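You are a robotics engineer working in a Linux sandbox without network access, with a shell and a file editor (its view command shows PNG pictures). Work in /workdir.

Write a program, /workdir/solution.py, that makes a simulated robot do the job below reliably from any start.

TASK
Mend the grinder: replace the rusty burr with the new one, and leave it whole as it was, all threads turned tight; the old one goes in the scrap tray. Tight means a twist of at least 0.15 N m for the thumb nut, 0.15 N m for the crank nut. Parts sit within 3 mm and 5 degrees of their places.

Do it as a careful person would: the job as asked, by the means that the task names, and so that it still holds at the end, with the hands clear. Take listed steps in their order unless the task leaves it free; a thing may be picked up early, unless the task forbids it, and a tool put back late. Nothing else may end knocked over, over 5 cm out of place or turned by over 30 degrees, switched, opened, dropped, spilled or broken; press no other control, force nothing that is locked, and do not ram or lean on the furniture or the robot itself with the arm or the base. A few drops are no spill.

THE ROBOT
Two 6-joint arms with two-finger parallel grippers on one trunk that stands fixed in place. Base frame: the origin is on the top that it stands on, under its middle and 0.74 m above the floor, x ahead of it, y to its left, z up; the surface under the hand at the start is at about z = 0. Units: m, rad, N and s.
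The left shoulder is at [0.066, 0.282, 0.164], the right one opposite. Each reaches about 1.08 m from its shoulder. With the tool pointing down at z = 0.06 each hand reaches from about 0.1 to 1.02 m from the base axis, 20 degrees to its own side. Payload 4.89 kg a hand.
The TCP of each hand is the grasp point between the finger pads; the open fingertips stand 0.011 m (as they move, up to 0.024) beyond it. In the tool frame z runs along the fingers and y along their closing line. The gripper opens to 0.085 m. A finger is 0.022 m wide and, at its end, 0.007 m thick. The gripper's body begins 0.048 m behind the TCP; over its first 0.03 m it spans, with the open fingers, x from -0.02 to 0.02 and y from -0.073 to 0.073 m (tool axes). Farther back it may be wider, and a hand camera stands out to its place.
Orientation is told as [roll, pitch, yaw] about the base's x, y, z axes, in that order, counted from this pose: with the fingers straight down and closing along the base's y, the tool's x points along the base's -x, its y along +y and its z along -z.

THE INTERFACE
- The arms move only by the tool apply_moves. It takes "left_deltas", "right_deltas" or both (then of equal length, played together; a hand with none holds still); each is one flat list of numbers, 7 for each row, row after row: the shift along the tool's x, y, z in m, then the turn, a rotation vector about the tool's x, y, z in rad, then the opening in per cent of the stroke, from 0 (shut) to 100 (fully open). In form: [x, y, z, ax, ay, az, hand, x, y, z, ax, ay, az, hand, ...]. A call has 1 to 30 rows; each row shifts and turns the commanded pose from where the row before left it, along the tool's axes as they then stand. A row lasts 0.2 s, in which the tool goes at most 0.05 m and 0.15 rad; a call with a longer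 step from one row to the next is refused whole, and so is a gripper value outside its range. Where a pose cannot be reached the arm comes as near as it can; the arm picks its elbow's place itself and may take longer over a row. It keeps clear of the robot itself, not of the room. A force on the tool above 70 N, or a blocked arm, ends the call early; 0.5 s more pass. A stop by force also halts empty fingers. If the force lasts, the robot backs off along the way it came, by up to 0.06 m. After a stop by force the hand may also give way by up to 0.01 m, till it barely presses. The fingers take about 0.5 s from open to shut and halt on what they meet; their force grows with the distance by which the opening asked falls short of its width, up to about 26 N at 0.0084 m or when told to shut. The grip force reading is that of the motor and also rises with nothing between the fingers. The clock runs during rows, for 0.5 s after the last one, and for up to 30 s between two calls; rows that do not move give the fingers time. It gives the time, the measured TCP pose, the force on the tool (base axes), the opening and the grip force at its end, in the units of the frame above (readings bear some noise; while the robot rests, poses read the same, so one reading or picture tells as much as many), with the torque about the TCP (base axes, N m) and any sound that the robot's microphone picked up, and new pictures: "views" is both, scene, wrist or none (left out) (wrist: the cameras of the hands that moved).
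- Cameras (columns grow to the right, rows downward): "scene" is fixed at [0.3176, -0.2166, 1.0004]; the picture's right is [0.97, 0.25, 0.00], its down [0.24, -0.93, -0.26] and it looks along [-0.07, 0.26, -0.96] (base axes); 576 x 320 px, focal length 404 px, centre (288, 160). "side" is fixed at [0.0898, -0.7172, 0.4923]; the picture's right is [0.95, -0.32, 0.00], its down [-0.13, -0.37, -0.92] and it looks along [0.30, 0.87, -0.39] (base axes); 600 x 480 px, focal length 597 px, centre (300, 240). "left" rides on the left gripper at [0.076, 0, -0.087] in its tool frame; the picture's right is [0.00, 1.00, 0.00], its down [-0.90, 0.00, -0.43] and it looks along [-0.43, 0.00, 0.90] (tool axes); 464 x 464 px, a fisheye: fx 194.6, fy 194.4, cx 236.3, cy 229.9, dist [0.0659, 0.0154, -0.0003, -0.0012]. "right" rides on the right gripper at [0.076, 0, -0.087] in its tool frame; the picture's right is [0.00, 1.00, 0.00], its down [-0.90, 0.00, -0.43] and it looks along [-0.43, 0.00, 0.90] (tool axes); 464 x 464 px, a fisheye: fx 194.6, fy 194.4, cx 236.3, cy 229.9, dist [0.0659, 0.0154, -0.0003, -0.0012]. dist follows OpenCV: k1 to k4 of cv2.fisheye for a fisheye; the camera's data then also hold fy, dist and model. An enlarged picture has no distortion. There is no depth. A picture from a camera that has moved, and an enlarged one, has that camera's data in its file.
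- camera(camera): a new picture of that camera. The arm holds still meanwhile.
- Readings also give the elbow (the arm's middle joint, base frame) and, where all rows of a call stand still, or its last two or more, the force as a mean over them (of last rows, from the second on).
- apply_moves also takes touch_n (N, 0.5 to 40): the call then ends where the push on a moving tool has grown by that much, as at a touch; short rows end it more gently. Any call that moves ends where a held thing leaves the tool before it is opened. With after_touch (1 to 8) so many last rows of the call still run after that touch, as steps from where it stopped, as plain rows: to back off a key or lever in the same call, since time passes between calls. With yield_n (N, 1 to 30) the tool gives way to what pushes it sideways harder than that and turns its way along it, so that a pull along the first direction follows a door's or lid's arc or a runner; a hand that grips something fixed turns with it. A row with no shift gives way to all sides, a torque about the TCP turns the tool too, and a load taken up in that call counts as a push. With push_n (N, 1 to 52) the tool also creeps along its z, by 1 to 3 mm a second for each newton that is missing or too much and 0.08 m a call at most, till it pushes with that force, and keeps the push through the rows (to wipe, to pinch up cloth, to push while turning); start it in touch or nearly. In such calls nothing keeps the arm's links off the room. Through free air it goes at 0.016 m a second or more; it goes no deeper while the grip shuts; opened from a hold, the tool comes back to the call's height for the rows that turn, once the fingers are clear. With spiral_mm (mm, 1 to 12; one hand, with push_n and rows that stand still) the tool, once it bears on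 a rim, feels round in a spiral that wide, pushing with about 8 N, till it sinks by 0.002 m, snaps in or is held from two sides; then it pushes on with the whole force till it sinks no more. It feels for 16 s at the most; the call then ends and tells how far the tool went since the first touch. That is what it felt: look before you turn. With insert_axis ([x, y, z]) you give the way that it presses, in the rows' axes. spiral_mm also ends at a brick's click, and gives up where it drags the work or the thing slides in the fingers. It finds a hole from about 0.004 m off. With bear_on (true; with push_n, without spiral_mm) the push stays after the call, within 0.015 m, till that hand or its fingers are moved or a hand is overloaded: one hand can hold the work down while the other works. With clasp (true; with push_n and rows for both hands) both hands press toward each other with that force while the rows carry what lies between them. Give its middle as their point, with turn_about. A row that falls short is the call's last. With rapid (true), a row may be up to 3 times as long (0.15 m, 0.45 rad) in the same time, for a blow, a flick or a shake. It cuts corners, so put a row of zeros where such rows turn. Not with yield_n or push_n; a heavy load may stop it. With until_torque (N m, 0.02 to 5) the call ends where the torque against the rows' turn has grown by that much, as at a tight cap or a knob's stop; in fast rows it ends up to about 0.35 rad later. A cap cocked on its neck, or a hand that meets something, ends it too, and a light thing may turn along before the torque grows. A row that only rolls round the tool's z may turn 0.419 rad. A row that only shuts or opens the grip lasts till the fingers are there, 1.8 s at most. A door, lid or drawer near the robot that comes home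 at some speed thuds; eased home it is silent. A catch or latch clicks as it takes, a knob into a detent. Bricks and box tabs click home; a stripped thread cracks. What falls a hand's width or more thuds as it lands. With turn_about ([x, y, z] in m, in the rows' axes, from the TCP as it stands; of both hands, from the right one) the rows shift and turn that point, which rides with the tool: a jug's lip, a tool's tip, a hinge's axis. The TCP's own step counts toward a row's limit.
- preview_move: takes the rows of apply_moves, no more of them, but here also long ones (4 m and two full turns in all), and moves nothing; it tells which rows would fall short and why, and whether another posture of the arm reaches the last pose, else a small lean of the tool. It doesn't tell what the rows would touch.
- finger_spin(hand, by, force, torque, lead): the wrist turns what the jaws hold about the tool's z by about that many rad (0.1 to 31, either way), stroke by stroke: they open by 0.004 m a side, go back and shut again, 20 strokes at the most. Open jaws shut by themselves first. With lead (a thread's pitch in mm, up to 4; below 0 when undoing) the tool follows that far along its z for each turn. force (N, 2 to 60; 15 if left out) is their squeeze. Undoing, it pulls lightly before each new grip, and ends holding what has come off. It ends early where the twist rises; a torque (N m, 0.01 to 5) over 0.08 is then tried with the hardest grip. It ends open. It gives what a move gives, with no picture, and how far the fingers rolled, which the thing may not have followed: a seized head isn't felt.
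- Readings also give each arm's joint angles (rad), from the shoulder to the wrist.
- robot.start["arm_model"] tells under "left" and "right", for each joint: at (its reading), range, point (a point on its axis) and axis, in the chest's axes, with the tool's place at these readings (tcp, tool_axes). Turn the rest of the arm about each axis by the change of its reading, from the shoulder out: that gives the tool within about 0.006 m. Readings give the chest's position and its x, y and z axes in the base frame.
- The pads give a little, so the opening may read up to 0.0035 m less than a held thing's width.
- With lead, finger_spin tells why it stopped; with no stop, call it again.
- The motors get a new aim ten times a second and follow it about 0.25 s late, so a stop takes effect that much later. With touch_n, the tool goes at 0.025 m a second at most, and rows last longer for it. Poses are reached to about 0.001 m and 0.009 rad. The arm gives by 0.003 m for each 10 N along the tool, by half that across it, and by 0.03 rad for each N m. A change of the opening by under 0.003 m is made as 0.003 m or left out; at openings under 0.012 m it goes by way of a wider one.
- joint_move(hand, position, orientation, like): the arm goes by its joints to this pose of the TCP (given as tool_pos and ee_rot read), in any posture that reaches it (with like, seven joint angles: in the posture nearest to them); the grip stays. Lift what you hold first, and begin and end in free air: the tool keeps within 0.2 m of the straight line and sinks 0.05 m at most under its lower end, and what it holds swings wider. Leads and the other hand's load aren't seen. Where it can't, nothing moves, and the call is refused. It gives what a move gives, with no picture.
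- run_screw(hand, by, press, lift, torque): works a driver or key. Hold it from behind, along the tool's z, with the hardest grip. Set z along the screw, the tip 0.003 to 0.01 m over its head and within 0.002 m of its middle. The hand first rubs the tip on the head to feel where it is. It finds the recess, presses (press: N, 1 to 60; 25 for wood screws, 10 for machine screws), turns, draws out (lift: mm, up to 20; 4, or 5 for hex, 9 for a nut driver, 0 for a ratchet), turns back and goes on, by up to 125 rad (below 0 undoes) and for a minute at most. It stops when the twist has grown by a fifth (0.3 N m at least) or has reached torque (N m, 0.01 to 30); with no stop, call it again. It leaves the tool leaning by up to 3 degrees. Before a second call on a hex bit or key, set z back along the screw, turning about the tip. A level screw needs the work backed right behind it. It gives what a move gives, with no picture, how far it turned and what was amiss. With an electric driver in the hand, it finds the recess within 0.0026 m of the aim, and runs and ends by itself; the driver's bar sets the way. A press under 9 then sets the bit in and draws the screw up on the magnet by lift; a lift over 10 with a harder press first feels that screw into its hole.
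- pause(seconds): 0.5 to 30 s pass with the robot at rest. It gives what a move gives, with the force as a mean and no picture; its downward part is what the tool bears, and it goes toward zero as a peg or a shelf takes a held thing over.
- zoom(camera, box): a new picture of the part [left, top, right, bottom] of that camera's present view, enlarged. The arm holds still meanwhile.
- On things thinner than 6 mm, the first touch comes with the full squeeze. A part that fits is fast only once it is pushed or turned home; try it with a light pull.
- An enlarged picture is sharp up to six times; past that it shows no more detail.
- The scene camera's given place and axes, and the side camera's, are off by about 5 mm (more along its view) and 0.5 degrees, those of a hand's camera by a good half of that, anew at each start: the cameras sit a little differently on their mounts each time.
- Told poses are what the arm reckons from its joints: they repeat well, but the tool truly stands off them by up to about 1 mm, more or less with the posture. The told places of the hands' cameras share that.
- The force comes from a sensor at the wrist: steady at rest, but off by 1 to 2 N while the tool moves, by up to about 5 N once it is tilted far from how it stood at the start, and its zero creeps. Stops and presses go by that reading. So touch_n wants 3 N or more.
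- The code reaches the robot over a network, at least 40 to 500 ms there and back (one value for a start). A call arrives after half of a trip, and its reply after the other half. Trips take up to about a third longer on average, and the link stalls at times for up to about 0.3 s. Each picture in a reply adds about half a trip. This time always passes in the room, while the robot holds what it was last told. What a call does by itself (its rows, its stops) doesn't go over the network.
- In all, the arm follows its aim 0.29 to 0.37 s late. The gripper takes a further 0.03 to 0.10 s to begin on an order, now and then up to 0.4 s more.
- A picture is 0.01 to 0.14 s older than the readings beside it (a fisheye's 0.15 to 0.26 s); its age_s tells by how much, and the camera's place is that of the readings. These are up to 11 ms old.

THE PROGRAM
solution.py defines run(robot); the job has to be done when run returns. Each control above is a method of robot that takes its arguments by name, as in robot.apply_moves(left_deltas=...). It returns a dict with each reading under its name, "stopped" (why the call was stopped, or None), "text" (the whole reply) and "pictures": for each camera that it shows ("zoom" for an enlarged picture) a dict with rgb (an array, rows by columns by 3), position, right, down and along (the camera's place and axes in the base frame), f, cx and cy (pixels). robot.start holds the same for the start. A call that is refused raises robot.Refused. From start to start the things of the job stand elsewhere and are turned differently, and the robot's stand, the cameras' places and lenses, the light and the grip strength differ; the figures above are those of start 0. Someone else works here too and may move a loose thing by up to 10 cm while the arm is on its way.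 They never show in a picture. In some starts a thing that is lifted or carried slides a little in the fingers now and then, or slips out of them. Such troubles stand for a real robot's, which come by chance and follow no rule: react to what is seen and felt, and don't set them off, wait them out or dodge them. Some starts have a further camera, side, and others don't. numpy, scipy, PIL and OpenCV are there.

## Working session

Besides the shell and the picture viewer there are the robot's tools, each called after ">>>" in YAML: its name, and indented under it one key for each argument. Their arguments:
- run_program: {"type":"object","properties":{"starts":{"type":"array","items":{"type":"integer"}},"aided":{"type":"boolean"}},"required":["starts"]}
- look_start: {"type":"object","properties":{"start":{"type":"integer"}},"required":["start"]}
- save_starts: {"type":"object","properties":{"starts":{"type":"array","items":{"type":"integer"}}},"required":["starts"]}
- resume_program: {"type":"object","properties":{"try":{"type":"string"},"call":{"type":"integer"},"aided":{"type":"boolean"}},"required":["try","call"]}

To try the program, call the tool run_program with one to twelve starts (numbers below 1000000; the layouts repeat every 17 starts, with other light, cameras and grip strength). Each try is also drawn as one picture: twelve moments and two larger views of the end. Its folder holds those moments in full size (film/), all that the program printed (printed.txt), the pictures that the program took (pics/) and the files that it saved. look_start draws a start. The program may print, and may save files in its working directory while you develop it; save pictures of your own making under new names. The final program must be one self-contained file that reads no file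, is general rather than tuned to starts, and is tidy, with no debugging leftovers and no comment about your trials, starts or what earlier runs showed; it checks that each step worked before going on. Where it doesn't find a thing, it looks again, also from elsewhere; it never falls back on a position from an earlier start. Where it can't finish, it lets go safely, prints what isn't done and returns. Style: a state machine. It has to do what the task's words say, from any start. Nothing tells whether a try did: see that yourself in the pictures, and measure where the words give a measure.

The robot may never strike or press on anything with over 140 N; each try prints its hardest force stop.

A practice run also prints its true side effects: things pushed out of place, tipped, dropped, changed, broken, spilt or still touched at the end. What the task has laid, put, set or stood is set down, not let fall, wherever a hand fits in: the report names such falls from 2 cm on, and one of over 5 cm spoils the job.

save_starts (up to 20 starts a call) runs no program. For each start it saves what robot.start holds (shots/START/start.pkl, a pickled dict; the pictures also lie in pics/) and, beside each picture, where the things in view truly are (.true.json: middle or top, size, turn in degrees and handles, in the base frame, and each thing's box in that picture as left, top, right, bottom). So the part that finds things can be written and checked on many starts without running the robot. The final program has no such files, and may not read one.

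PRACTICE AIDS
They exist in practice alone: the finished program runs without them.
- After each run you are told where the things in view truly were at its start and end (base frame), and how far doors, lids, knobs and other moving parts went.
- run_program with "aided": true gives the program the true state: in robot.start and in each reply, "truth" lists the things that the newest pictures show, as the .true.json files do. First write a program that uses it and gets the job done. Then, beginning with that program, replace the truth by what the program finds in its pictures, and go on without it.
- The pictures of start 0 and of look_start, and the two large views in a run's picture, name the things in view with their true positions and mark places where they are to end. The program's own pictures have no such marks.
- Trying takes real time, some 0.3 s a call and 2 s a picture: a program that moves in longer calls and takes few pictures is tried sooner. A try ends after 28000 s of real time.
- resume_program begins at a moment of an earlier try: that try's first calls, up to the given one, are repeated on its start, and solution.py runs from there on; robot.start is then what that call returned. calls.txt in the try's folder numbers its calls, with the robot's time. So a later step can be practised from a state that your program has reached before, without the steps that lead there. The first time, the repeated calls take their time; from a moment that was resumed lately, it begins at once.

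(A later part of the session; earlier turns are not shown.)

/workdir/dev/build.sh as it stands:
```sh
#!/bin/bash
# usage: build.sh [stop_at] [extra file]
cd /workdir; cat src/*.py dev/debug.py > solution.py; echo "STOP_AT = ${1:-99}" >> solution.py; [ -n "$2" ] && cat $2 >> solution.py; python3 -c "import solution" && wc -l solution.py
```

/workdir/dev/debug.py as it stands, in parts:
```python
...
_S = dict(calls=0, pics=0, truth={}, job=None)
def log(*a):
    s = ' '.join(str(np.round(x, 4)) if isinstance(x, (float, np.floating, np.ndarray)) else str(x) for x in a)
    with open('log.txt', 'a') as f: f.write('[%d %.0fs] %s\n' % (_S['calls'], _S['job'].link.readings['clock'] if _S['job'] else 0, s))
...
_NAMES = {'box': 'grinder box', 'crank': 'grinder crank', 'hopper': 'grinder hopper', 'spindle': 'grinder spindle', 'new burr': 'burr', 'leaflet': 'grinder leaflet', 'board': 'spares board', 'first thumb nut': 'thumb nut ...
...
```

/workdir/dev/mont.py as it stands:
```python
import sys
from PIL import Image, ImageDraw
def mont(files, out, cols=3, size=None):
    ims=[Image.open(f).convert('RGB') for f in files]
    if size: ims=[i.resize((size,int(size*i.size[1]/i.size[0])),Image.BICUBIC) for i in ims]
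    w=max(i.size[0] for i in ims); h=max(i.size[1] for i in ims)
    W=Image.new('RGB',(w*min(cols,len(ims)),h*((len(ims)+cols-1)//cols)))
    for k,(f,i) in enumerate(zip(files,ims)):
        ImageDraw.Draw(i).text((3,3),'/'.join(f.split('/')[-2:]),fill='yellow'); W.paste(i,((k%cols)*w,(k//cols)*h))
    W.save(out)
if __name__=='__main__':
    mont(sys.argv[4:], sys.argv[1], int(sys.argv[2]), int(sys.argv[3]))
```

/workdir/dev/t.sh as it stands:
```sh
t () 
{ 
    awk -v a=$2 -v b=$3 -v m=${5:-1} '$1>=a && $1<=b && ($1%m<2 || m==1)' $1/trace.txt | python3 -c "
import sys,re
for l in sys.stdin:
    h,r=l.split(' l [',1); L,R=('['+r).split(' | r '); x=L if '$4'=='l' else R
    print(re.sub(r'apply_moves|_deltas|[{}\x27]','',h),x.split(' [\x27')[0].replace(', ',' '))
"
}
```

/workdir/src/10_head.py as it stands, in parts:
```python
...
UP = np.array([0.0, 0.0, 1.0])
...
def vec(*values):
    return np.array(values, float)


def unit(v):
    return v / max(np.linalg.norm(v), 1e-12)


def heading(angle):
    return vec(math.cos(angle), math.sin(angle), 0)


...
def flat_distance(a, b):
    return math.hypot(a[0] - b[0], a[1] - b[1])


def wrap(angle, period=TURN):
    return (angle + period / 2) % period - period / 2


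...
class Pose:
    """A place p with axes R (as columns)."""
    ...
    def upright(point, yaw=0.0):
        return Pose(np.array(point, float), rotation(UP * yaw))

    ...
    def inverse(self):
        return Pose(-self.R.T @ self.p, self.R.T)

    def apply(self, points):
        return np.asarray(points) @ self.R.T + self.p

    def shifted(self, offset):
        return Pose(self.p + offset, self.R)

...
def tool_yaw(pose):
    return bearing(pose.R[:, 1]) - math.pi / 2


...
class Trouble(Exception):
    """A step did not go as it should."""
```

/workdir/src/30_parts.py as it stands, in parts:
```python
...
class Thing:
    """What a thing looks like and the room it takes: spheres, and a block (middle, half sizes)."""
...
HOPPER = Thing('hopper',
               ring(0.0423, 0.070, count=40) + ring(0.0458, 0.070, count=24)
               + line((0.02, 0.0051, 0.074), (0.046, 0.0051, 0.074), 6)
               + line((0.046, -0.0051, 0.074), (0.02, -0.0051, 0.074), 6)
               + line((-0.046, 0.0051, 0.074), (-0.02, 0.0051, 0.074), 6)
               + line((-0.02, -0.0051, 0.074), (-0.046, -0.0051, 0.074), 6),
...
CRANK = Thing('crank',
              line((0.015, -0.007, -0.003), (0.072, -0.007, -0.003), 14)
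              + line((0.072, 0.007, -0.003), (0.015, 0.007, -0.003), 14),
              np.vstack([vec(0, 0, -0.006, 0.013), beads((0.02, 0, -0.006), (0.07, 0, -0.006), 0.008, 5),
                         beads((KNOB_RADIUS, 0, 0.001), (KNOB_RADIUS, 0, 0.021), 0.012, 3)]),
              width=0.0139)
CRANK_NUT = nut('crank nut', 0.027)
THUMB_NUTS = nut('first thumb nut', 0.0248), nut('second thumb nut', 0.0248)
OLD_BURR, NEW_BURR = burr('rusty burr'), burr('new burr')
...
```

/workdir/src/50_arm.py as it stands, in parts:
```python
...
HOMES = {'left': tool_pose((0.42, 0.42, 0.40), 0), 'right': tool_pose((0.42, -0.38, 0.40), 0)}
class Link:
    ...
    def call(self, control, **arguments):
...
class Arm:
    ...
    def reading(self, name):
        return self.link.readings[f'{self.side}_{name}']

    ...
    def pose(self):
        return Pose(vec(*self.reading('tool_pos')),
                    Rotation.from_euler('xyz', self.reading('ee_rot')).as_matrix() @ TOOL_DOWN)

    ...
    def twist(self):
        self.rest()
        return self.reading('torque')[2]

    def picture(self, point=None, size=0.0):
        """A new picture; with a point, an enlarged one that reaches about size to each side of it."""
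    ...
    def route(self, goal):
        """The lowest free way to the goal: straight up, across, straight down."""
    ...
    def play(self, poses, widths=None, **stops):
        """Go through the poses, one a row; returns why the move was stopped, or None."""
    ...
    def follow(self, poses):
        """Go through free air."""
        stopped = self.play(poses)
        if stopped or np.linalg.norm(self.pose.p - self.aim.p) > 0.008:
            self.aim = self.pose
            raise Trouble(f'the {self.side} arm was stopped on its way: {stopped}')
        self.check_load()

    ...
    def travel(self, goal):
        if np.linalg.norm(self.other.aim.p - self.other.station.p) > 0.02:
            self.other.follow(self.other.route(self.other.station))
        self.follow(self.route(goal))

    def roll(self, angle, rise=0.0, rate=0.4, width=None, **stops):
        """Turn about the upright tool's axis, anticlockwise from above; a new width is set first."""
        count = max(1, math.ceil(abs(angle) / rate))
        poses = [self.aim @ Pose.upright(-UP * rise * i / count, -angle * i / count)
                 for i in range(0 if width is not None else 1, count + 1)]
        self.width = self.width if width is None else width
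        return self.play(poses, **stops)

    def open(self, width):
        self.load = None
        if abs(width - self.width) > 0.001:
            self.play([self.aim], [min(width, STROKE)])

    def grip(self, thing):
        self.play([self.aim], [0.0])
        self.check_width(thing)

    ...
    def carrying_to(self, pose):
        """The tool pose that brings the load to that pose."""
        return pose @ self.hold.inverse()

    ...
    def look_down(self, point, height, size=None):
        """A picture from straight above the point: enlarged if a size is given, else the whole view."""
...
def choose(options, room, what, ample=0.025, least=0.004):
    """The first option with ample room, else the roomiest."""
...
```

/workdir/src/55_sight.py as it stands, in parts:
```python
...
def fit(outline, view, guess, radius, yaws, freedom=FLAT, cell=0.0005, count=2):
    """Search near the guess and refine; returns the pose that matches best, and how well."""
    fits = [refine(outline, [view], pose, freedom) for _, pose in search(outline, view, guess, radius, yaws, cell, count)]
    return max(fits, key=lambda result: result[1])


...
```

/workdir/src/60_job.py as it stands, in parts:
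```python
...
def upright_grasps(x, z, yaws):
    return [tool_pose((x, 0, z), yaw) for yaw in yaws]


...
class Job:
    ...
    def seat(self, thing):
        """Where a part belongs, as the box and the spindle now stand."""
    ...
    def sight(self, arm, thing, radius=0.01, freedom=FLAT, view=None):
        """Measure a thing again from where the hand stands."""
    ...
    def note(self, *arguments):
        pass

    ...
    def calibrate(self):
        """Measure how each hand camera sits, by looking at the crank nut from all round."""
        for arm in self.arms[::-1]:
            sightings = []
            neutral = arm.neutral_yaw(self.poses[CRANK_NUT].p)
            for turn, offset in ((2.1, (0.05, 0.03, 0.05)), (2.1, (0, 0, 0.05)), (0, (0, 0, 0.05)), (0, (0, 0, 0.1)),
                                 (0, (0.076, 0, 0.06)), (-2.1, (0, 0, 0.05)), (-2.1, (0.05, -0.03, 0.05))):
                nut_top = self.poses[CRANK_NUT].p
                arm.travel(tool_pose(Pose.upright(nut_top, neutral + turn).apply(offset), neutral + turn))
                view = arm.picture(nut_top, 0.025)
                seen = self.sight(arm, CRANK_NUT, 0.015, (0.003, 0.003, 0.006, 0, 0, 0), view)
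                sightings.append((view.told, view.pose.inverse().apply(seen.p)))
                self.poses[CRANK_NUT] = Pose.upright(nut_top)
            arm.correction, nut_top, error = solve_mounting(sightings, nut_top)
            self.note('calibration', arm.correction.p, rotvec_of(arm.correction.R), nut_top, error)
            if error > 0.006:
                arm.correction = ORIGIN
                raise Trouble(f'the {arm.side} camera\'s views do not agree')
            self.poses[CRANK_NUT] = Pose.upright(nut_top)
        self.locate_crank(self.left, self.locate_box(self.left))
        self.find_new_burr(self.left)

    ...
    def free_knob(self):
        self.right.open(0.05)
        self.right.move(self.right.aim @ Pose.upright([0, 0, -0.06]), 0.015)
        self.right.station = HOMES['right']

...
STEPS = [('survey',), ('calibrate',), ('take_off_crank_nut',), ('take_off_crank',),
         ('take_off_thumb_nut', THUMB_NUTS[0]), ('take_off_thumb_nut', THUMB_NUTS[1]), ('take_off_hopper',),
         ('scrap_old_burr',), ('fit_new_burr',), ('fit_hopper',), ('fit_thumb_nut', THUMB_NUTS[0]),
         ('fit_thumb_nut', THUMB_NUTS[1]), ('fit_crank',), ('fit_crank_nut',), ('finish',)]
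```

>>> run_program:
  starts: [8,4,11,3,15,6]
  aided: true

```text
start 8: the program ran to its end; ended at 702 s after 435 calls; force stops 0; side effects: none; picture: runs/017_start8/film.png
truly, at the start (base frame, m): grinder box middle [0.211, 0.058, 0.053], turned -22.0 degrees; grounds box middle [0.202, 0.035, 0.035], turned -22.0 degrees; grinder spindle middle [0.211, 0.058, 0.137], turned -67.0 degrees; burr middle [0.199, 0.29, 0.022], turned 173.0 degrees; grinder hopper middle [0.211, 0.058, 0.133], turned 23.0 degrees; grinder crank middle [0.228, 0.019, 0.207], turned -67.0 degrees; thumb nut middle [0.136, 0.027, 0.101], turned -22.0 degrees; thumb nut middle [0.287, 0.09, 0.101], turned -22.0 degrees; crank nut middle [0.212, 0.058, 0.205], turned -67.0 degrees; rusty burr middle [0.211, 0.058, 0.107], turned -67.0 degrees; grinder scrap top [0.264, -0.161, 0.004], turned -122.0 degrees; grinder leaflet middle [0.555, 0.003, 0.133], turned -101.0 degrees; scrap tray middle [0.264, -0.161, 0.013], turned -122.0 degrees
truly, at the end (base frame, m): grinder box middle [0.211, 0.058, 0.053], turned -22.0 degrees; grounds box middle [0.202, 0.035, 0.035], turned -22.0 degrees; grinder spindle middle [0.211, 0.058, 0.137], turned -58.0 degrees; burr middle [0.199, 0.29, 0.022], turned 173.0 degrees; grinder hopper middle [0.211, 0.058, 0.133], turned 23.0 degrees; grinder crank middle [0.236, 0.023, 0.207], turned -54.0 degrees; thumb nut middle [0.136, 0.027, 0.101], turned -22.0 degrees; thumb nut middle [0.287, 0.09, 0.101], turned -22.0 degrees; crank nut middle [0.211, 0.057, 0.205], turned 63.0 degrees; rusty burr middle [0.211, 0.058, 0.107], turned -58.0 degrees; grinder scrap top [0.264, -0.161, 0.004], turned -122.0 degrees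; scrap tray middle [0.264, -0.161, 0.013], turned -122.0 degrees; grinder leaflet middle [0.555, 0.003, 0.133], turned -101.0 degrees; spares board middle [0.243, 0.365, 0.013], turned -74.0 degrees
truly, parts that move: brown mailer right inner wall turns from 90 (shut) to 0 (open) degrees: 0 at the start, 0 to 0 on the way, 0 at the end; brown mailer left outer wall turns from 90 (shut) to 0 (open) degrees: 0 at the start, 0 to 0 on the way, 0 at the end; brown mailer left inner wall turns from 90 (shut) to 0 (open) degrees: 0 at the start, 0 to 0 on the way, 0 at the end
END 7 calls 435

start 4: the program ran to its end; ended at 59 s after 28 calls; force stops 0; side effects: none; picture: runs/017_start4/film.png
truly, at the start (base frame, m): grinder box middle [0.176, 0.062, 0.053], turned -93.0 degrees; grounds box middle [0.152, 0.063, 0.035], turned -93.0 degrees; grinder spindle middle [0.176, 0.062, 0.137], turned -138.0 degrees; burr middle [0.238, 0.278, 0.021], turned -86.0 degrees; grinder hopper middle [0.176, 0.062, 0.133], turned -48.0 degrees; grinder crank middle [0.145, 0.033, 0.207], turned -138.0 degrees; thumb nut middle [0.122, 0.123, 0.101], turned -93.0 degrees; thumb nut middle [0.231, 0.001, 0.101], turned -93.0 degrees; crank nut middle [0.176, 0.061, 0.205], turned -138.0 degrees; rusty burr middle [0.176, 0.062, 0.107], turned -138.0 degrees; grinder scrap top [0.305, -0.27, 0.004], turned -113.0 degrees; grinder leaflet middle [0.556, 0.034, 0.133], turned -101.0 degrees
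truly, at the end (base frame, m): grinder box middle [0.176, 0.062, 0.053], turned -93.0 degrees; grounds box middle [0.152, 0.063, 0.035], turned -93.0 degrees; grinder spindle middle [0.176, 0.062, 0.137], turned -138.0 degrees; burr middle [0.238, 0.278, 0.021], turned -86.0 degrees; grinder hopper middle [0.176, 0.062, 0.133], turned -48.0 degrees; grinder crank middle [0.145, 0.033, 0.207], turned -138.0 degrees; thumb nut middle [0.122, 0.123, 0.101], turned -93.0 degrees; thumb nut middle [0.231, 0.001, 0.101], turned -93.0 degrees; crank nut middle [0.176, 0.061, 0.205], turned -138.0 degrees; rusty burr middle [0.176, 0.062, 0.107], turned -138.0 degrees; grinder scrap top [0.305, -0.27, 0.004], turned -113.0 degrees; spares board middle [0.309, 0.258, 0.013], turned -112.0 degrees; grinder leaflet middle [0.556, 0.034, 0.133], turned -101.0 degrees
FAIL calibrate Trouble('the crank nut is not where it was') calls 28

start 11: the program ran to its end; ended at 799 s after 436 calls; force stops 0; side effects: none; picture: runs/017_start11/film.png
truly, at the start (base frame, m): grinder box middle [0.199, 0.055, 0.053], turned -155.0 degrees; grounds box middle [0.189, 0.078, 0.035], turned -155.0 degrees; grinder spindle middle [0.199, 0.055, 0.137], turned 160.0 degrees; burr middle [0.212, 0.3, 0.025], turned -43.0 degrees; grinder hopper middle [0.199, 0.055, 0.133], turned -110.0 degrees; grinder crank middle [0.159, 0.07, 0.207], turned 160.0 degrees; thumb nut middle [0.227, 0.132, 0.101], turned -155.0 degrees; thumb nut middle [0.172, -0.022, 0.101], turned -155.0 degrees; crank nut middle [0.199, 0.055, 0.205], turned 160.0 degrees; rusty burr middle [0.199, 0.055, 0.107], turned 160.0 degrees; grinder scrap top [0.243, -0.175, 0.004], turned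 -52.0 degrees; grinder leaflet middle [0.538, 0.061, 0.133], turned -82.0 degrees; scrap tray middle [0.243, -0.175, 0.013], turned -52.0 degrees
truly, at the end (base frame, m): grinder box middle [0.199, 0.055, 0.053], turned -155.0 degrees; grounds box middle [0.189, 0.078, 0.035], turned -155.0 degrees; grinder spindle middle [0.199, 0.055, 0.137], turned -57.0 degrees; burr middle [0.212, 0.3, 0.025], turned -43.0 degrees; grinder hopper middle [0.199, 0.055, 0.133], turned -110.0 degrees; grinder crank middle [0.225, 0.021, 0.207], turned -53.0 degrees; thumb nut middle [0.227, 0.132, 0.101], turned -155.0 degrees; thumb nut middle [0.172, -0.022, 0.101], turned -155.0 degrees; crank nut middle [0.2, 0.054, 0.205], turned -62.0 degrees; rusty burr middle [0.199, 0.055, 0.107], turned -57.0 degrees; grinder scrap top [0.243, -0.175, 0.004], turned -52.0 degrees; scrap tray middle [0.243, -0.175, 0.013], turned -52.0 degrees; grinder leaflet middle [0.538, 0.061, 0.133], turned -82.0 degrees; spares board middle [0.172, 0.281, 0.013], turned -91.0 degrees
truly, parts that move: brown mailer lid turns from 90 (shut) to 0 (open) degrees: -0 at the start, -0 to -0 on the way, -0 at the end
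END 7 calls 436

start 3: the program ran to its end; ended at 759 s after 444 calls; force stops 0; side effects: none; picture: runs/017_start3/film.png
truly, at the start (base frame, m): grinder box middle [0.254, -0.021, 0.053], turned -62.0 degrees; grounds box middle [0.232, -0.033, 0.035], turned -62.0 degrees; grinder spindle middle [0.254, -0.021, 0.137], turned -107.0 degrees; burr middle [0.351, 0.301, 0.025], turned -140.0 degrees; grinder hopper middle [0.254, -0.021, 0.133], turned -17.0 degrees; grinder crank middle [0.242, -0.062, 0.207], turned -107.0 degrees; thumb nut middle [0.175, 0.002, 0.101], turned -62.0 degrees; thumb nut middle [0.333, -0.044, 0.101], turned -62.0 degrees; crank nut middle [0.254, -0.022, 0.205], turned -107.0 degrees; rusty burr middle [0.254, -0.021, 0.107], turned -107.0 degrees; grinder scrap top [0.374, -0.305, 0.004], turned -104.0 degrees
truly, at the end (base frame, m): grinder box middle [0.254, -0.021, 0.053], turned -62.0 degrees; grounds box middle [0.232, -0.033, 0.035], turned -62.0 degrees; grinder spindle middle [0.254, -0.021, 0.137], turned -59.0 degrees; burr middle [0.351, 0.301, 0.025], turned -140.0 degrees; grinder hopper middle [0.254, -0.021, 0.133], turned -17.0 degrees; grinder crank middle [0.278, -0.057, 0.207], turned -56.0 degrees; thumb nut middle [0.175, 0.002, 0.101], turned -61.0 degrees; thumb nut middle [0.333, -0.044, 0.101], turned -61.0 degrees; crank nut middle [0.254, -0.022, 0.205], turned -121.0 degrees; rusty burr middle [0.254, -0.021, 0.107], turned -60.0 degrees; grinder scrap top [0.374, -0.305, 0.004], turned -104.0 degrees; scrap tray middle [0.374, -0.305, 0.013], turned -104.0 degrees; spares board middle [0.329, 0.228, 0.013], turned -68.0 degrees; grinder leaflet middle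 [0.666, 0.046, 0.133], turned -81.0 degrees
END 7 calls 444

start 15: the program ran to its end; ended at 304 s after 165 calls; force stops 0; side effects: none; picture: runs/017_start15/film.png
truly, at the start (base frame, m): grinder box middle [0.349, 0.108, 0.053], turned -73.0 degrees; grounds box middle [0.326, 0.1, 0.035], turned -73.0 degrees; grinder spindle middle [0.349, 0.108, 0.137], turned -118.0 degrees; burr middle [0.31, 0.359, 0.025], turned 137.0 degrees; grinder hopper middle [0.349, 0.108, 0.133], turned -28.0 degrees; grinder crank middle [0.329, 0.07, 0.207], turned -118.0 degrees; thumb nut middle [0.277, 0.146, 0.101], turned -73.0 degrees; thumb nut middle [0.422, 0.07, 0.101], turned -73.0 degrees; crank nut middle [0.349, 0.107, 0.205], turned -118.0 degrees; rusty burr middle [0.349, 0.108, 0.107], turned -118.0 degrees; grinder scrap top [0.371, -0.191, 0.004], turned -58.0 degrees; grinder leaflet middle [0.662, 0.032, 0.133], turned -71.0 degrees; scrap tray middle [0.371, -0.191, 0.013], turned -58.0 degrees
truly, at the end (base frame, m): grinder box middle [0.349, 0.108, 0.053], turned -73.0 degrees; grounds box middle [0.326, 0.1, 0.035], turned -73.0 degrees; grinder spindle middle [0.349, 0.108, 0.137], turned -53.0 degrees; burr middle [0.31, 0.359, 0.025], turned 137.0 degrees; grinder hopper middle [0.349, 0.108, 0.133], turned -28.0 degrees; grinder crank middle [0.146, 0.238, 0.012], turned 108.0 degrees; thumb nut middle [0.277, 0.146, 0.101], turned -73.0 degrees; thumb nut middle [0.422, 0.07, 0.101], turned -73.0 degrees; crank nut middle [0.4, 0.275, 0.007], turned -6.0 degrees; rusty burr middle [0.349, 0.108, 0.107], turned -52.0 degrees; grinder scrap top [0.371, -0.191, 0.004], turned -58.0 degrees; spares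 board middle [0.341, 0.403, 0.013], turned -96.0 degrees; scrap tray middle [0.371, -0.191, 0.013], turned -58.0 degrees
truly, parts that move: brown mailer right inner wall turns from 90 (shut) to 0 (open) degrees: 0 at the start, 0 to 0 on the way, 0 at the end
FAIL take_off_crank Trouble('the left arm was stopped on its way: stopped in row 16 (left hand): the held thing left the tool; the commanded pose is now the measured one') calls 165

start 6: the program ran to its end; ended at 692 s after 426 calls; force stops 0; side effects: none; picture: runs/017_start6/film.png
truly, at the start (base frame, m): grinder box middle [0.354, 0.062, 0.053], turned -119.0 degrees; grounds box middle [0.333, 0.074, 0.035], turned -119.0 degrees; grinder spindle middle [0.354, 0.062, 0.137], turned -164.0 degrees; burr middle [0.401, 0.374, 0.025], turned 39.0 degrees; grinder hopper middle [0.354, 0.062, 0.133], turned -74.0 degrees; grinder crank middle [0.313, 0.05, 0.207], turned -164.0 degrees; thumb nut middle [0.332, 0.141, 0.101], turned -119.0 degrees; thumb nut middle [0.377, -0.016, 0.101], turned -119.0 degrees; crank nut middle [0.354, 0.062, 0.205], turned -164.0 degrees; rusty burr middle [0.354, 0.062, 0.107], turned -164.0 degrees; grinder scrap top [0.331, -0.153, 0.004], turned -89.0 degrees; grinder leaflet middle [0.616, 0.09, 0.133], turned -86.0 degrees
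truly, at the end (base frame, m): grinder box middle [0.355, 0.062, 0.053], turned -119.0 degrees; grounds box middle [0.333, 0.074, 0.035], turned -119.0 degrees; grinder spindle middle [0.354, 0.062, 0.137], turned -57.0 degrees; burr middle [0.401, 0.374, 0.025], turned 39.0 degrees; grinder hopper middle [0.355, 0.062, 0.133], turned -74.0 degrees; grinder crank middle [0.38, 0.028, 0.207], turned -54.0 degrees; thumb nut middle [0.332, 0.141, 0.101], turned -119.0 degrees; thumb nut middle [0.377, -0.016, 0.101], turned -119.0 degrees; crank nut middle [0.355, 0.062, 0.205], turned 22.0 degrees; rusty burr middle [0.354, 0.063, 0.107], turned -58.0 degrees; grinder scrap top [0.331, -0.153, 0.004], turned -89.0 degrees; grinder leaflet middle [0.616, 0.09, 0.133], turned -86.0 degrees; scrap tray middle [0.331, -0.153, 0.013], turned -89.0 degrees; spares board middle [0.382, 0.401, 0.013], turned -101.0 degrees
END 7 calls 426
```

```bash
cd /workdir; for s in 8 11 3 6; do echo "-- $s"; awk '/fit_crank$/{f=1} f' runs/017_start$s/log.txt | grep -E "insert|stroke|probe crank|zero|tip|held" | cut -c1-150 | awk '!/stroke/ || ++n%4==0 || /stopped/' | sed 's/stopped in row.*/STOP/'; done; tail -30 runs/017_start4/log.txt | grep "crank nut m" | tail -2; source dev/t.sh; t runs/017_start15 161 165 l; grep -h "probe crank" runs/017*/log.txt
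```

```text
-- 8
[209 354s] held crank m=0.75 [210.2  57.7 244.7] yaw -53.3 tilt 1.2 d=[ 0.1 -0.7  0.2] | T [0.235, 0.024, 0.256] -54.0 0
[218 367s] insert crank [0. 0. 0.] -0.0004 [-0.6 -0.1 -0.3] [-0.05, -0.1, 0.01]
[246 408s] tip m=0.78 [211.8  57.7 209.1] yaw -0.0 tilt 0.0 d=[ 0.4 -1.1  0. ] | T [0.211, 0.058, 0.137] -55.0 1
[249 414s] held crank nut m=0.96 [211.7  58.7 247.2] yaw 112.7 tilt 0.2 d=[ 0.1  0.3 -0.9] | T [0.212, 0.058, 0.241] 102.0 0
[258 425s] insert crank nut [0. 0. 0.] -0.001 [-1.   0.5  0.6] [-0.08, -0.16, 0.01]
[277 465s] stroke crank nut 3.57 0.02 [-0.7  0.6  2.7] 0.0021 None
[297 507s] stroke crank nut 5.81 0.0 [-0.4  0.4  0. ] 0.0004 None
[307 531s] stroke crank nut 6.19 -0.01 [-0.6  0.7  0.5] 0.0001 STOP
[383 645s] zero 0.0
[432 698s] probe crank nut [-0.01, 0.0, -0.04, -0.08, -0.09, -0.11, -0.09, -0.11, -0.06, -0.09, -0.11, -0.09, -0.07, -0.08, -0.06, -0.07, -0.06, -0.1,
-- 11
[207 397s] held crank m=0.75 [199.5  56.4 245.9] yaw -51.0 tilt 1.7 d=[-0.1  0.2  0.5] | T [0.226, 0.024, 0.256] -51.0 1
[215 411s] insert crank [0. 0. 0.] 0.0002 [-0.5 -0.1  0.7] [0.09, 0.03, 0.04]
[248 465s] tip m=0.79 [200.1  54.1 209.1] yaw -0.0 tilt 0.0 d=[ 0.7 -1.3  0. ] | T [0.2, 0.055, 0.137] -51.0 1
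[251 474s] held crank nut m=0.91 [200.5  53.2 248.7] yaw -8.8 tilt 0.3 d=[ 0.8 -1.1 -0.2] | T [0.2, 0.054, 0.242] -21.0 0
[260 487s] insert crank nut [0. 0. 0.] 0.0002 [ 0.   0.  -0.1] [-0.03, 0.06, 0.04]
[279 532s] stroke crank nut 3.57 0.02 [0.4 0.1 0.1] 0.0031 None
[299 578s] stroke crank nut 5.81 -0.01 [ 0.  -0.2 -0.4] 0.0002 None
[309 604s] stroke crank nut 6.21 -0.01 [-0.3 -0.7  0.1] -0.0002 STOP
[384 732s] zero 0.04
[433 794s] probe crank nut [-0.02, -0.04, -0.06, -0.06, -0.06, -0.05, -0.04, -0.06, -0.06, -0.05, -0.04, -0.06, -0.06, -0.05, -0.04, -0.05, -0.07, -0.
-- 3
[211 386s] held crank m=0.82 [252.3 -19.8 246.3] yaw -50.9 tilt 2.3 d=[0.2 0.4 0.4] | T [0.279, -0.053, 0.255] -51.0 2
[220 400s] insert crank [0. 0. 0.] 0.0001 [-0.5 -0.2  0.9] [0.03, -0.05, -0.02]
[247 442s] tip m=0.94 [254.1 -21.1 209.2] yaw -0.0 tilt 0.0 d=[ 1.  -1.4  0. ] | T [0.254, -0.021, 0.137] -51.0 1
[251 452s] held crank nut m=0.94 [254.2 -21.4 249. ] yaw -130.0 tilt 0.4 d=[ 0.1 -0.   0.6] | T [0.255, -0.022, 0.241] -143.0 0
[260 464s] insert crank nut [0. 0. 0.] 0.0005 [-0.8  0.2  0.8] [0.0, -0.1, -0.03]
[279 505s] stroke crank nut 3.57 0.03 [-4.6  2.1  0.4] 0.0018 None
[299 549s] stroke crank nut 5.81 0.01 [-1.1  0.3  0. ] 0.0002 None
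[309 569s] stroke crank nut 6.03 -0.02 [-1.2  0.1  0.1] 0.0004 STOP
[392 699s] zero -0.02
[441 755s] probe crank nut [-0.03, -0.06, -0.06, -0.06, -0.05, -0.05, -0.04, -0.06, -0.02, -0.1, -0.09, -0.11, -0.13, -0.1, -0.11, -0.1, -0.06, -0.1, 
-- 6
[201 350s] held crank m=0.76 [355.8  61.1 245.3] yaw -50.3 tilt 0.9 d=[-0.2 -0.6  0.5] | T [0.382, 0.029, 0.256] -51.0 0
[210 363s] insert crank [0. 0. 0.] 0.0002 [-0.6 -0.2  0.8] [0.09, 0.02, -0.03]
[240 408s] tip m=0.94 [355.6  61.6 209.1] yaw -0.0 tilt 0.0 d=[ 0.9 -2.3  0.1] | T [0.355, 0.062, 0.137] -52.0 1
[244 420s] held crank nut m=0.94 [356.8  61.8 248.6] yaw 6.1 tilt 0.7 d=[1.  0.3 0.1] | T [0.356, 0.062, 0.241] -5.0 0
[253 431s] insert crank nut [0. 0. 0.] 0.0 [-1.   0.3  0.7] [-0.04, 0.05, 0.0]
[272 471s] stroke crank nut 3.57 0.04 [-1.4  0.1  3.2] 0.0026 None
[292 513s] stroke crank nut 5.81 -0.02 [-3.1  0.7  0.5] -0.0003 None
[297 524s] stroke crank nut 6.0 0.01 [-1.3 -0.7  1.3] 0.001 STOP
[374 636s] zero -0.01
[423 689s] probe crank nut [-0.02, -0.04, -0.05, -0.04, -0.05, -0.05, -0.05, -0.03, -0.09, -0.11, -0.09, -0.09, -0.09, -0.09, -0.1, -0.1, -0.07, -0.05
[25 55s] crank nut m=0.83 [175.1  60.9 204.7] yaw 0.0 tilt 0.0  | T [0.176, 0.061, 0.205] -138.0 0
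[28 59s] crank nut m=0.35 [186.6  49.7 214.8] yaw 0.0 tilt 0.0  | T [0.176, 0.061, 0.205] -138.0 0
161  left: 1 t=295.6 [0.3663 0.0837 0.2045] [0.032 0.089 -0.925] F[-0.1 0.4 0.1] T[-0.04 -0.03 0.0] w0.0339 q-0.358
162  left: 1 t=296.8 [0.3664 0.0837 0.2046] [0.032 0.089 -0.925] F[0.0 0.3 0.8] T[0.0 -0.02 -0.01] w0.014 q-0.358
163  left: 6, touch_n: 9 t=298.8 [0.3667 0.0832 0.229] [0.032 0.089 -0.925] F[-0.3 0.4 -1.0] T[-0.03 -0.04 -0.02] w0.014 q-0.358
164  left: 2 t=299.9 [0.3665 0.0832 0.25] [0.032 0.089 -0.925] F[-0.5 -0.1 -1.1] T[0.06 -0.08 -0.02] w0.014 q-0.358
165  left: 20 t=303.9 [0.1789 0.1573 0.2403] [-0.002 0.003 -2.426] F[-0.3 -0.3 0.0] T[0.05 -0.04 0.01] w0.0 q-1.761
[433 794s] probe crank nut [-0.02, -0.04, -0.06, -0.06, -0.06, -0.05, -0.04, -0.06, -0.06, -0.05, -0.04, -0.06, -0.06, -0.05, -0.04, -0.05, -0.07, -0.05, -0.07, -0.07, -0.05, -0.04, -0.05, -0.01]
[441 755s] probe crank nut [-0.03, -0.06, -0.06, -0.06, -0.05, -0.05, -0.04, -0.06, -0.02, -0.1, -0.09, -0.11, -0.13, -0.1, -0.11, -0.1, -0.06, -0.1, -0.07, -0.08, -0.08, -0.07, -0.05, -0.06]
[423 689s] probe crank nut [-0.02, -0.04, -0.05, -0.04, -0.05, -0.05, -0.05, -0.03, -0.09, -0.11, -0.09, -0.09, -0.09, -0.09, -0.1, -0.1, -0.07, -0.05, -0.05, -0.05, -0.03, -0.04, -0.05, -0.03]
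[432 698s] probe crank nut [-0.01, 0.0, -0.04, -0.08, -0.09, -0.11, -0.09, -0.11, -0.06, -0.09, -0.11, -0.09, -0.07, -0.08, -0.06, -0.07, -0.06, -0.1, -0.09, -0.11, -0.1, -0.09, -0.11, -0.12]
```

```bash
cd /workdir && python3 dev/mont.py tmp/a.png 3 400 $(ls runs/017_start4/v/*crank_nut.jpg | tail -3)
```

```text
(no output)
```

View /workdir/tmp/a.png

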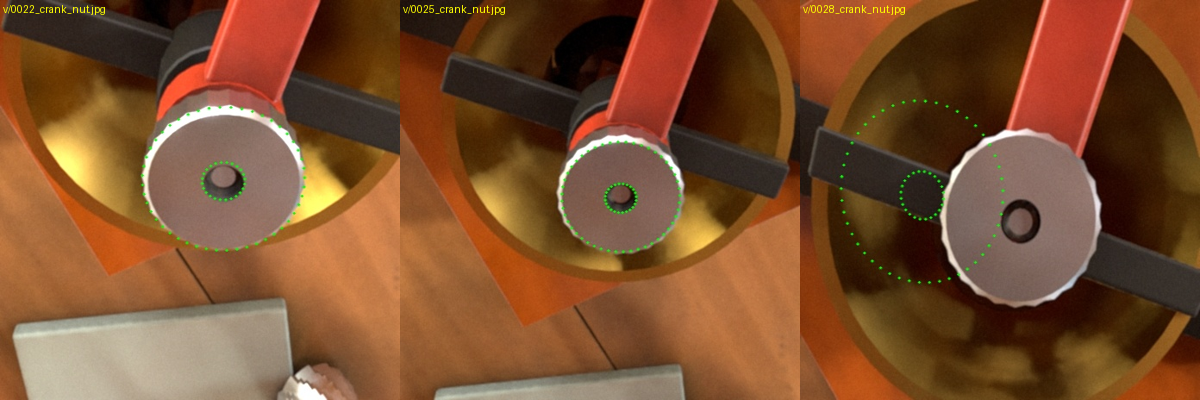

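```bash
cd /workdir && for d in runs/012_*; do echo "$d: $(cat $d/printed.txt | cut -c1-110 | tr '\n' ';' | cut -c1-520)"; done | head -4; cat dev/e11.py | cut -c1-200
```

```text
runs/012_start0: 0 0 t 1.2 w 0.036 0.036 ff 26.3 F [0.3, -0.2, -1.3]  [];[([0, 0, 1], 0), ([0, 0, 0], 0), ([0, 0, 0], 0), ([0, 0, 0], 0), ([1, 0, 0], 0), ([1, 0, 1], 0), ([1, -1, -1],;
runs/012_start1: 0 0 t 1.7 w 0.0355 0.0355 ff 41.3 F [0.2, 0.4, -1.8]  [];[([0, 0, 0], 0), ([0, -1, 0], 0), ([0, 0, 1], 0), ([0, 0, 0], 0), ([-1, 0, 0], 0), ([0, 1, 0], 0), ([0, 0, 0],;
runs/012_start10: 0 0 t 1.3 w 0.0356 0.0356 ff 36.5 F [0.0, 0.3, -1.7]  [];[([0, 0, 0], 0), ([1, 0, 1], 0), ([-1, 0, 0], 0), ([0, 0, 1], 0), ([-1, -1, 1], 0), ([-1, 0, 0], 0), ([0, 0, 0;
runs/012_start11: ['miss', 'miss', 'miss', 'miss', 'miss', 'miss', 'miss', 'miss'];
def run(robot):
    b = Bot2(robot); h='left'
    b.jm('right',[0.38,-0.30,0.36],down(0))
    def burr():
        r=b.take(robot.camera(camera=h)); t=thing(r['truth'],'burr')
        return t[0] if t else None
    b.jm(h,[0.36,0.30,0.30],down(0)); t=burr(); B0=np.array(t['centre']); log=[]
    for n in range(8):
        B=np.array(t['centre'])
        b.go(h,B*[1,1,0]+Z(0.12),down(-0.5),grip=70); t=burr()
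        if t is None: print('gone'); break
        B2=np.array(t['centre'])
        if np.linalg.norm(B2-B)>0.003: print('MOVED',n,B,B2); b.go(h,B2*[1,1,0]+Z(0.12))
        B=B2
        b.go(h,B*[1,1,0]+Z(max(B[2]+0.011,0.027)),step=0.015,touch_n=8); b.grip(h,0); w=b.last['left_opening']
        if w<0.01: log.append('miss'); b.go(h,B*[1,1,0]+Z(0.2),grip=70); t=burr(); continue
        rel=burr(); rel0=np.array(rel['centre'])-b.p(h); p=b.c[h][0].copy(); lost=False; tg=b.last['clock']
        for k,d in enumerate([Z(0.02),Z(0.04),Z(0.06),Z(0.08),[0,-0.03,0.08],[0,0.03,0.08],[0,0,0.08],Z(0.04),Z(0.005)]):
            r=b.go(h,p+np.array(d),step=0.015)
            ff=r['left_finger_force']; w2=r['left_opening']
            if abs(w2-w)>0.001 or r['stopped'] or k==0 and n==0 or ff<21: print(n,k,'t %.1f'%(r['clock']-tg),'w',w,w2,'ff',ff,'F',r['left_wrist_force'],r.get('sound',''),[l for l in r['text'].split('\
            if w2<0.01: lost=True; break
        if lost:
            b.go(h,p+Z(0.15)); t=burr(); print('LOST',n,t and (t['centre'],t['tilt']), 'ff',b.last['left_finger_force']); b.grip(h,0.06); b.grip(h,0); print('ff empty',b.last['left_finger_force'])
            if t is None: break
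            continue
        t=burr(); log.append((np.round((np.array(t['centre'])-b.p(h)-rel0)*1000).astype(int).tolist(),t['tilt']-rel['tilt']))
        b.go(h,p,step=0.003); b.grip(h,0.06); b.go(h,p+Z(0.09)); t=burr()
    print(log)
```

```bash
cd /workdir && for d in runs/012_*; do echo "$d: $(tail -1 $d/printed.txt | tr -d ' ' | cut -c1-170)"; done
```

```text
runs/012_start0: [([0,0,1],0),([0,0,0],0),([0,0,0],0),([0,0,0],0),([1,0,0],0),([1,0,1],0),([1,-1,-1],-1),([0,-1,0],1)]
runs/012_start1: [([0,0,0],0),([0,-1,0],0),([0,0,1],0),([0,0,0],0),([-1,0,0],0),([0,1,0],0),([0,0,0],0),([0,0,0],0)]
runs/012_start10: [([0,0,0],0),([1,0,1],0),([-1,0,0],0),([0,0,1],0),([-1,-1,1],0),([-1,0,0],0),([0,0,0],0),([0,0,0],0)]
runs/012_start11: ['miss','miss','miss','miss','miss','miss','miss','miss']
runs/012_start12: [([0,-1,0],0),([1,-1,1],0),([0,0,0],0),([1,0,0],0),([-1,0,0],0),([-1,0,0],0),([0,0,0],0),([0,0,-4],0)]
runs/012_start15: [([-1,-1,-4],2),([0,-1,0],0),([0,-1,0],0),([0,0,0],0),([0,-1,0],0),([0,0,0],0),([0,0,1],0),([0,0,0],0)]
runs/012_start16: [([-1,-1,0],0),([-1,1,0],0),([0,0,0],1),([0,-1,0],0),([1,0,-1],0),([0,0,0],0),([0,0,0],0),([-1,0,0],0)]
runs/012_start3: [([0,0,1],0),([0,-1,0],0),([-1,0,0],0),([0,0,0],0),([1,0,-1],-1),([0,0,0],0),([0,0,0],0),([-1,0,-1],0)]
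runs/012_start6: [([0,-1,0],0),([-1,1,0],0),([0,1,0],0),([0,1,0],0),([1,0,0],0),([-1,0,0],0),([0,0,0],0),([0,0,0],0)]
runs/012_start7: [([0,0,0],0),([0,0,0],0),([0,0,0],0),([-1,0,-4],0),([-1,0,0],0),([1,0,0],0),([-1,1,0],0),([0,0,-1],0)]
```

```bash
cd /workdir
grep -h MOVED runs/012_*/printed.txt | head -5
python3 - <<'EOF'
p='src/60_job.py'; s=open(p).read()
old=s[s.index("                seen = self.sight(arm, CRANK_NUT, 0.015"):s.index("            arm.correction, nut_top, error")]
new="""                toward = unit(nut_top - view.pose.p)
                seen, match = max((fit(CRANK_NUT.outline, view, nut_top + depth * toward, 0.015, (0,),
                                       (0.003, 0.003, 0.004, 0, 0, 0), count=1) for depth in np.linspace(-0.012, 0.012, 5)),
                                  key=lambda result: result[1])
                self.note('crank nut', view, CRANK_NUT.outline, seen, match)
                if match > 0.5:
                    sightings.append((view.told, view.pose.inverse().apply(seen.p)))
"""
s=s.replace(old,new); open(p,'w').write(s)
EOF
cat > dev/x2.py <<'EOF'
import random
_unscrew=Job.unscrew
def curve(self, arm, nut_, span):
    if nut_ is not THUMB_NUTS[1]:
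        z=arm.twist(); arm.grip(nut_); y0=tool_yaw(arm.pose); out=[]
        def step(d):
            arm.roll(d); t=arm.twist()-z; out.append((round(wrap(tool_yaw(arm.pose)-y0),3),round(t,2))); return t
        for _ in range(20): step(.03)
        for _ in range(36):
            if step(-.03)>0.36: break
        for _ in range(22): step(.03)
        log('CURVE',nut_.name,out); arm.open(nut_.width+.008); arm.roll(-wrap(tool_yaw(arm.pose)-y0))
    _unscrew(self, arm, nut_, span)
Job.unscrew=curve
def after_drop(self, arm, thing, at):
    arm.load=None; self.poses.pop(thing,None); arm.open(0.085); self.link.call('pause',seconds=2)
    v=arm.look_down(vec(max(at[0],.2),at[1],0),0.42); k=[v.number]
    n=_NAMES.get(thing.name,thing.name); T=[t for t in v.truth if t['name']==n and 'centre' in t]
    if n=='thumb nut':
        others=[self.poses[o].p for o in THUMB_NUTS if o in self.poses]; T=[t for t in T if all(flat_distance(t['centre'],o)>.012 for o in others)]
    if not T: log('DROP',thing.name,at,'UNSEEN',k); return
    c=vec(*T[0]['centre']); k.append(arm.picture(vec(at[0],at[1],0),.2).number)
    try:
        k.append(arm.look_down(c,0.2,0.1 if thing in (CRANK,HOPPER) else 0.035).number)
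        arm.travel(choose([arm.aim.shifted(0.08*heading(tool_yaw(arm.aim)+t)) for t in (math.pi,2.3,-2.3,1.57,-1.57,.8,-.8)],arm.room_to_pass,'x'))
        k.append(arm.picture(c,0.1 if thing in (CRANK,HOPPER) else 0.035).number)
    except Trouble as e: log(e)
    log('DROP',thing.name,at,T[0],k)
    self.poses[Thing('junk',thing.outline,vec(0,0,0,.06 if thing in (CRANK,HOPPER) else .02)[None])]=Pose.upright(c)
    if thing is NEW_BURR: self.poses[thing]=Pose.upright(c)
def dropper(self, arm, pose, opening=0):
    thing=arm.load
    if np.linalg.norm(arm.other.aim.p-arm.other.station.p)>.02: arm.other.follow(arm.other.route(arm.other.station))
    way=arm.route(arm.carrying_to(pose.shifted(UP*.03))); rnd=random.Random(hash(tuple(arm.reading('tool_pos')))); k=rnd.randrange(len(way))
    way=way[:k+2]; at=(way[min(k,len(way)-1)]@arm.hold).p
    arm.play(way,[0.0]*k+[thing.width+.012]*2); after_drop(self,arm,thing,at)
Job.set_down=dropper
def burr_drop(self, arm, seat, entry):
    dropper(self, arm, seat.shifted(UP*(entry-.01))); raise Trouble('end')
Job.insert=burr_drop
def checkpoint(*a): pass
def run(robot):
    _S['robot'] = robot; job=Job(robot); _S['job']=job
    for i,(name,*args) in enumerate(STEPS[:9]):
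        log('=====', i, name)
        try: getattr(job,name)(*args)
        except Exception as e:
            log(traceback.format_exc()); arms=[a for a in job.arms if a.load]
            if arms and arms[0].reading('opening')<.005:
                log('REAL'); a=arms[0]; after_drop(job,a,a.load,(a.pose@a.hold).p)
                if job.right.station is not HOMES['right']: job.free_knob()
            else: print(name,repr(e)[:100]); break
EOF
dev/build.sh 99 dev/x2.py
```

```text
1538 solution.py
```

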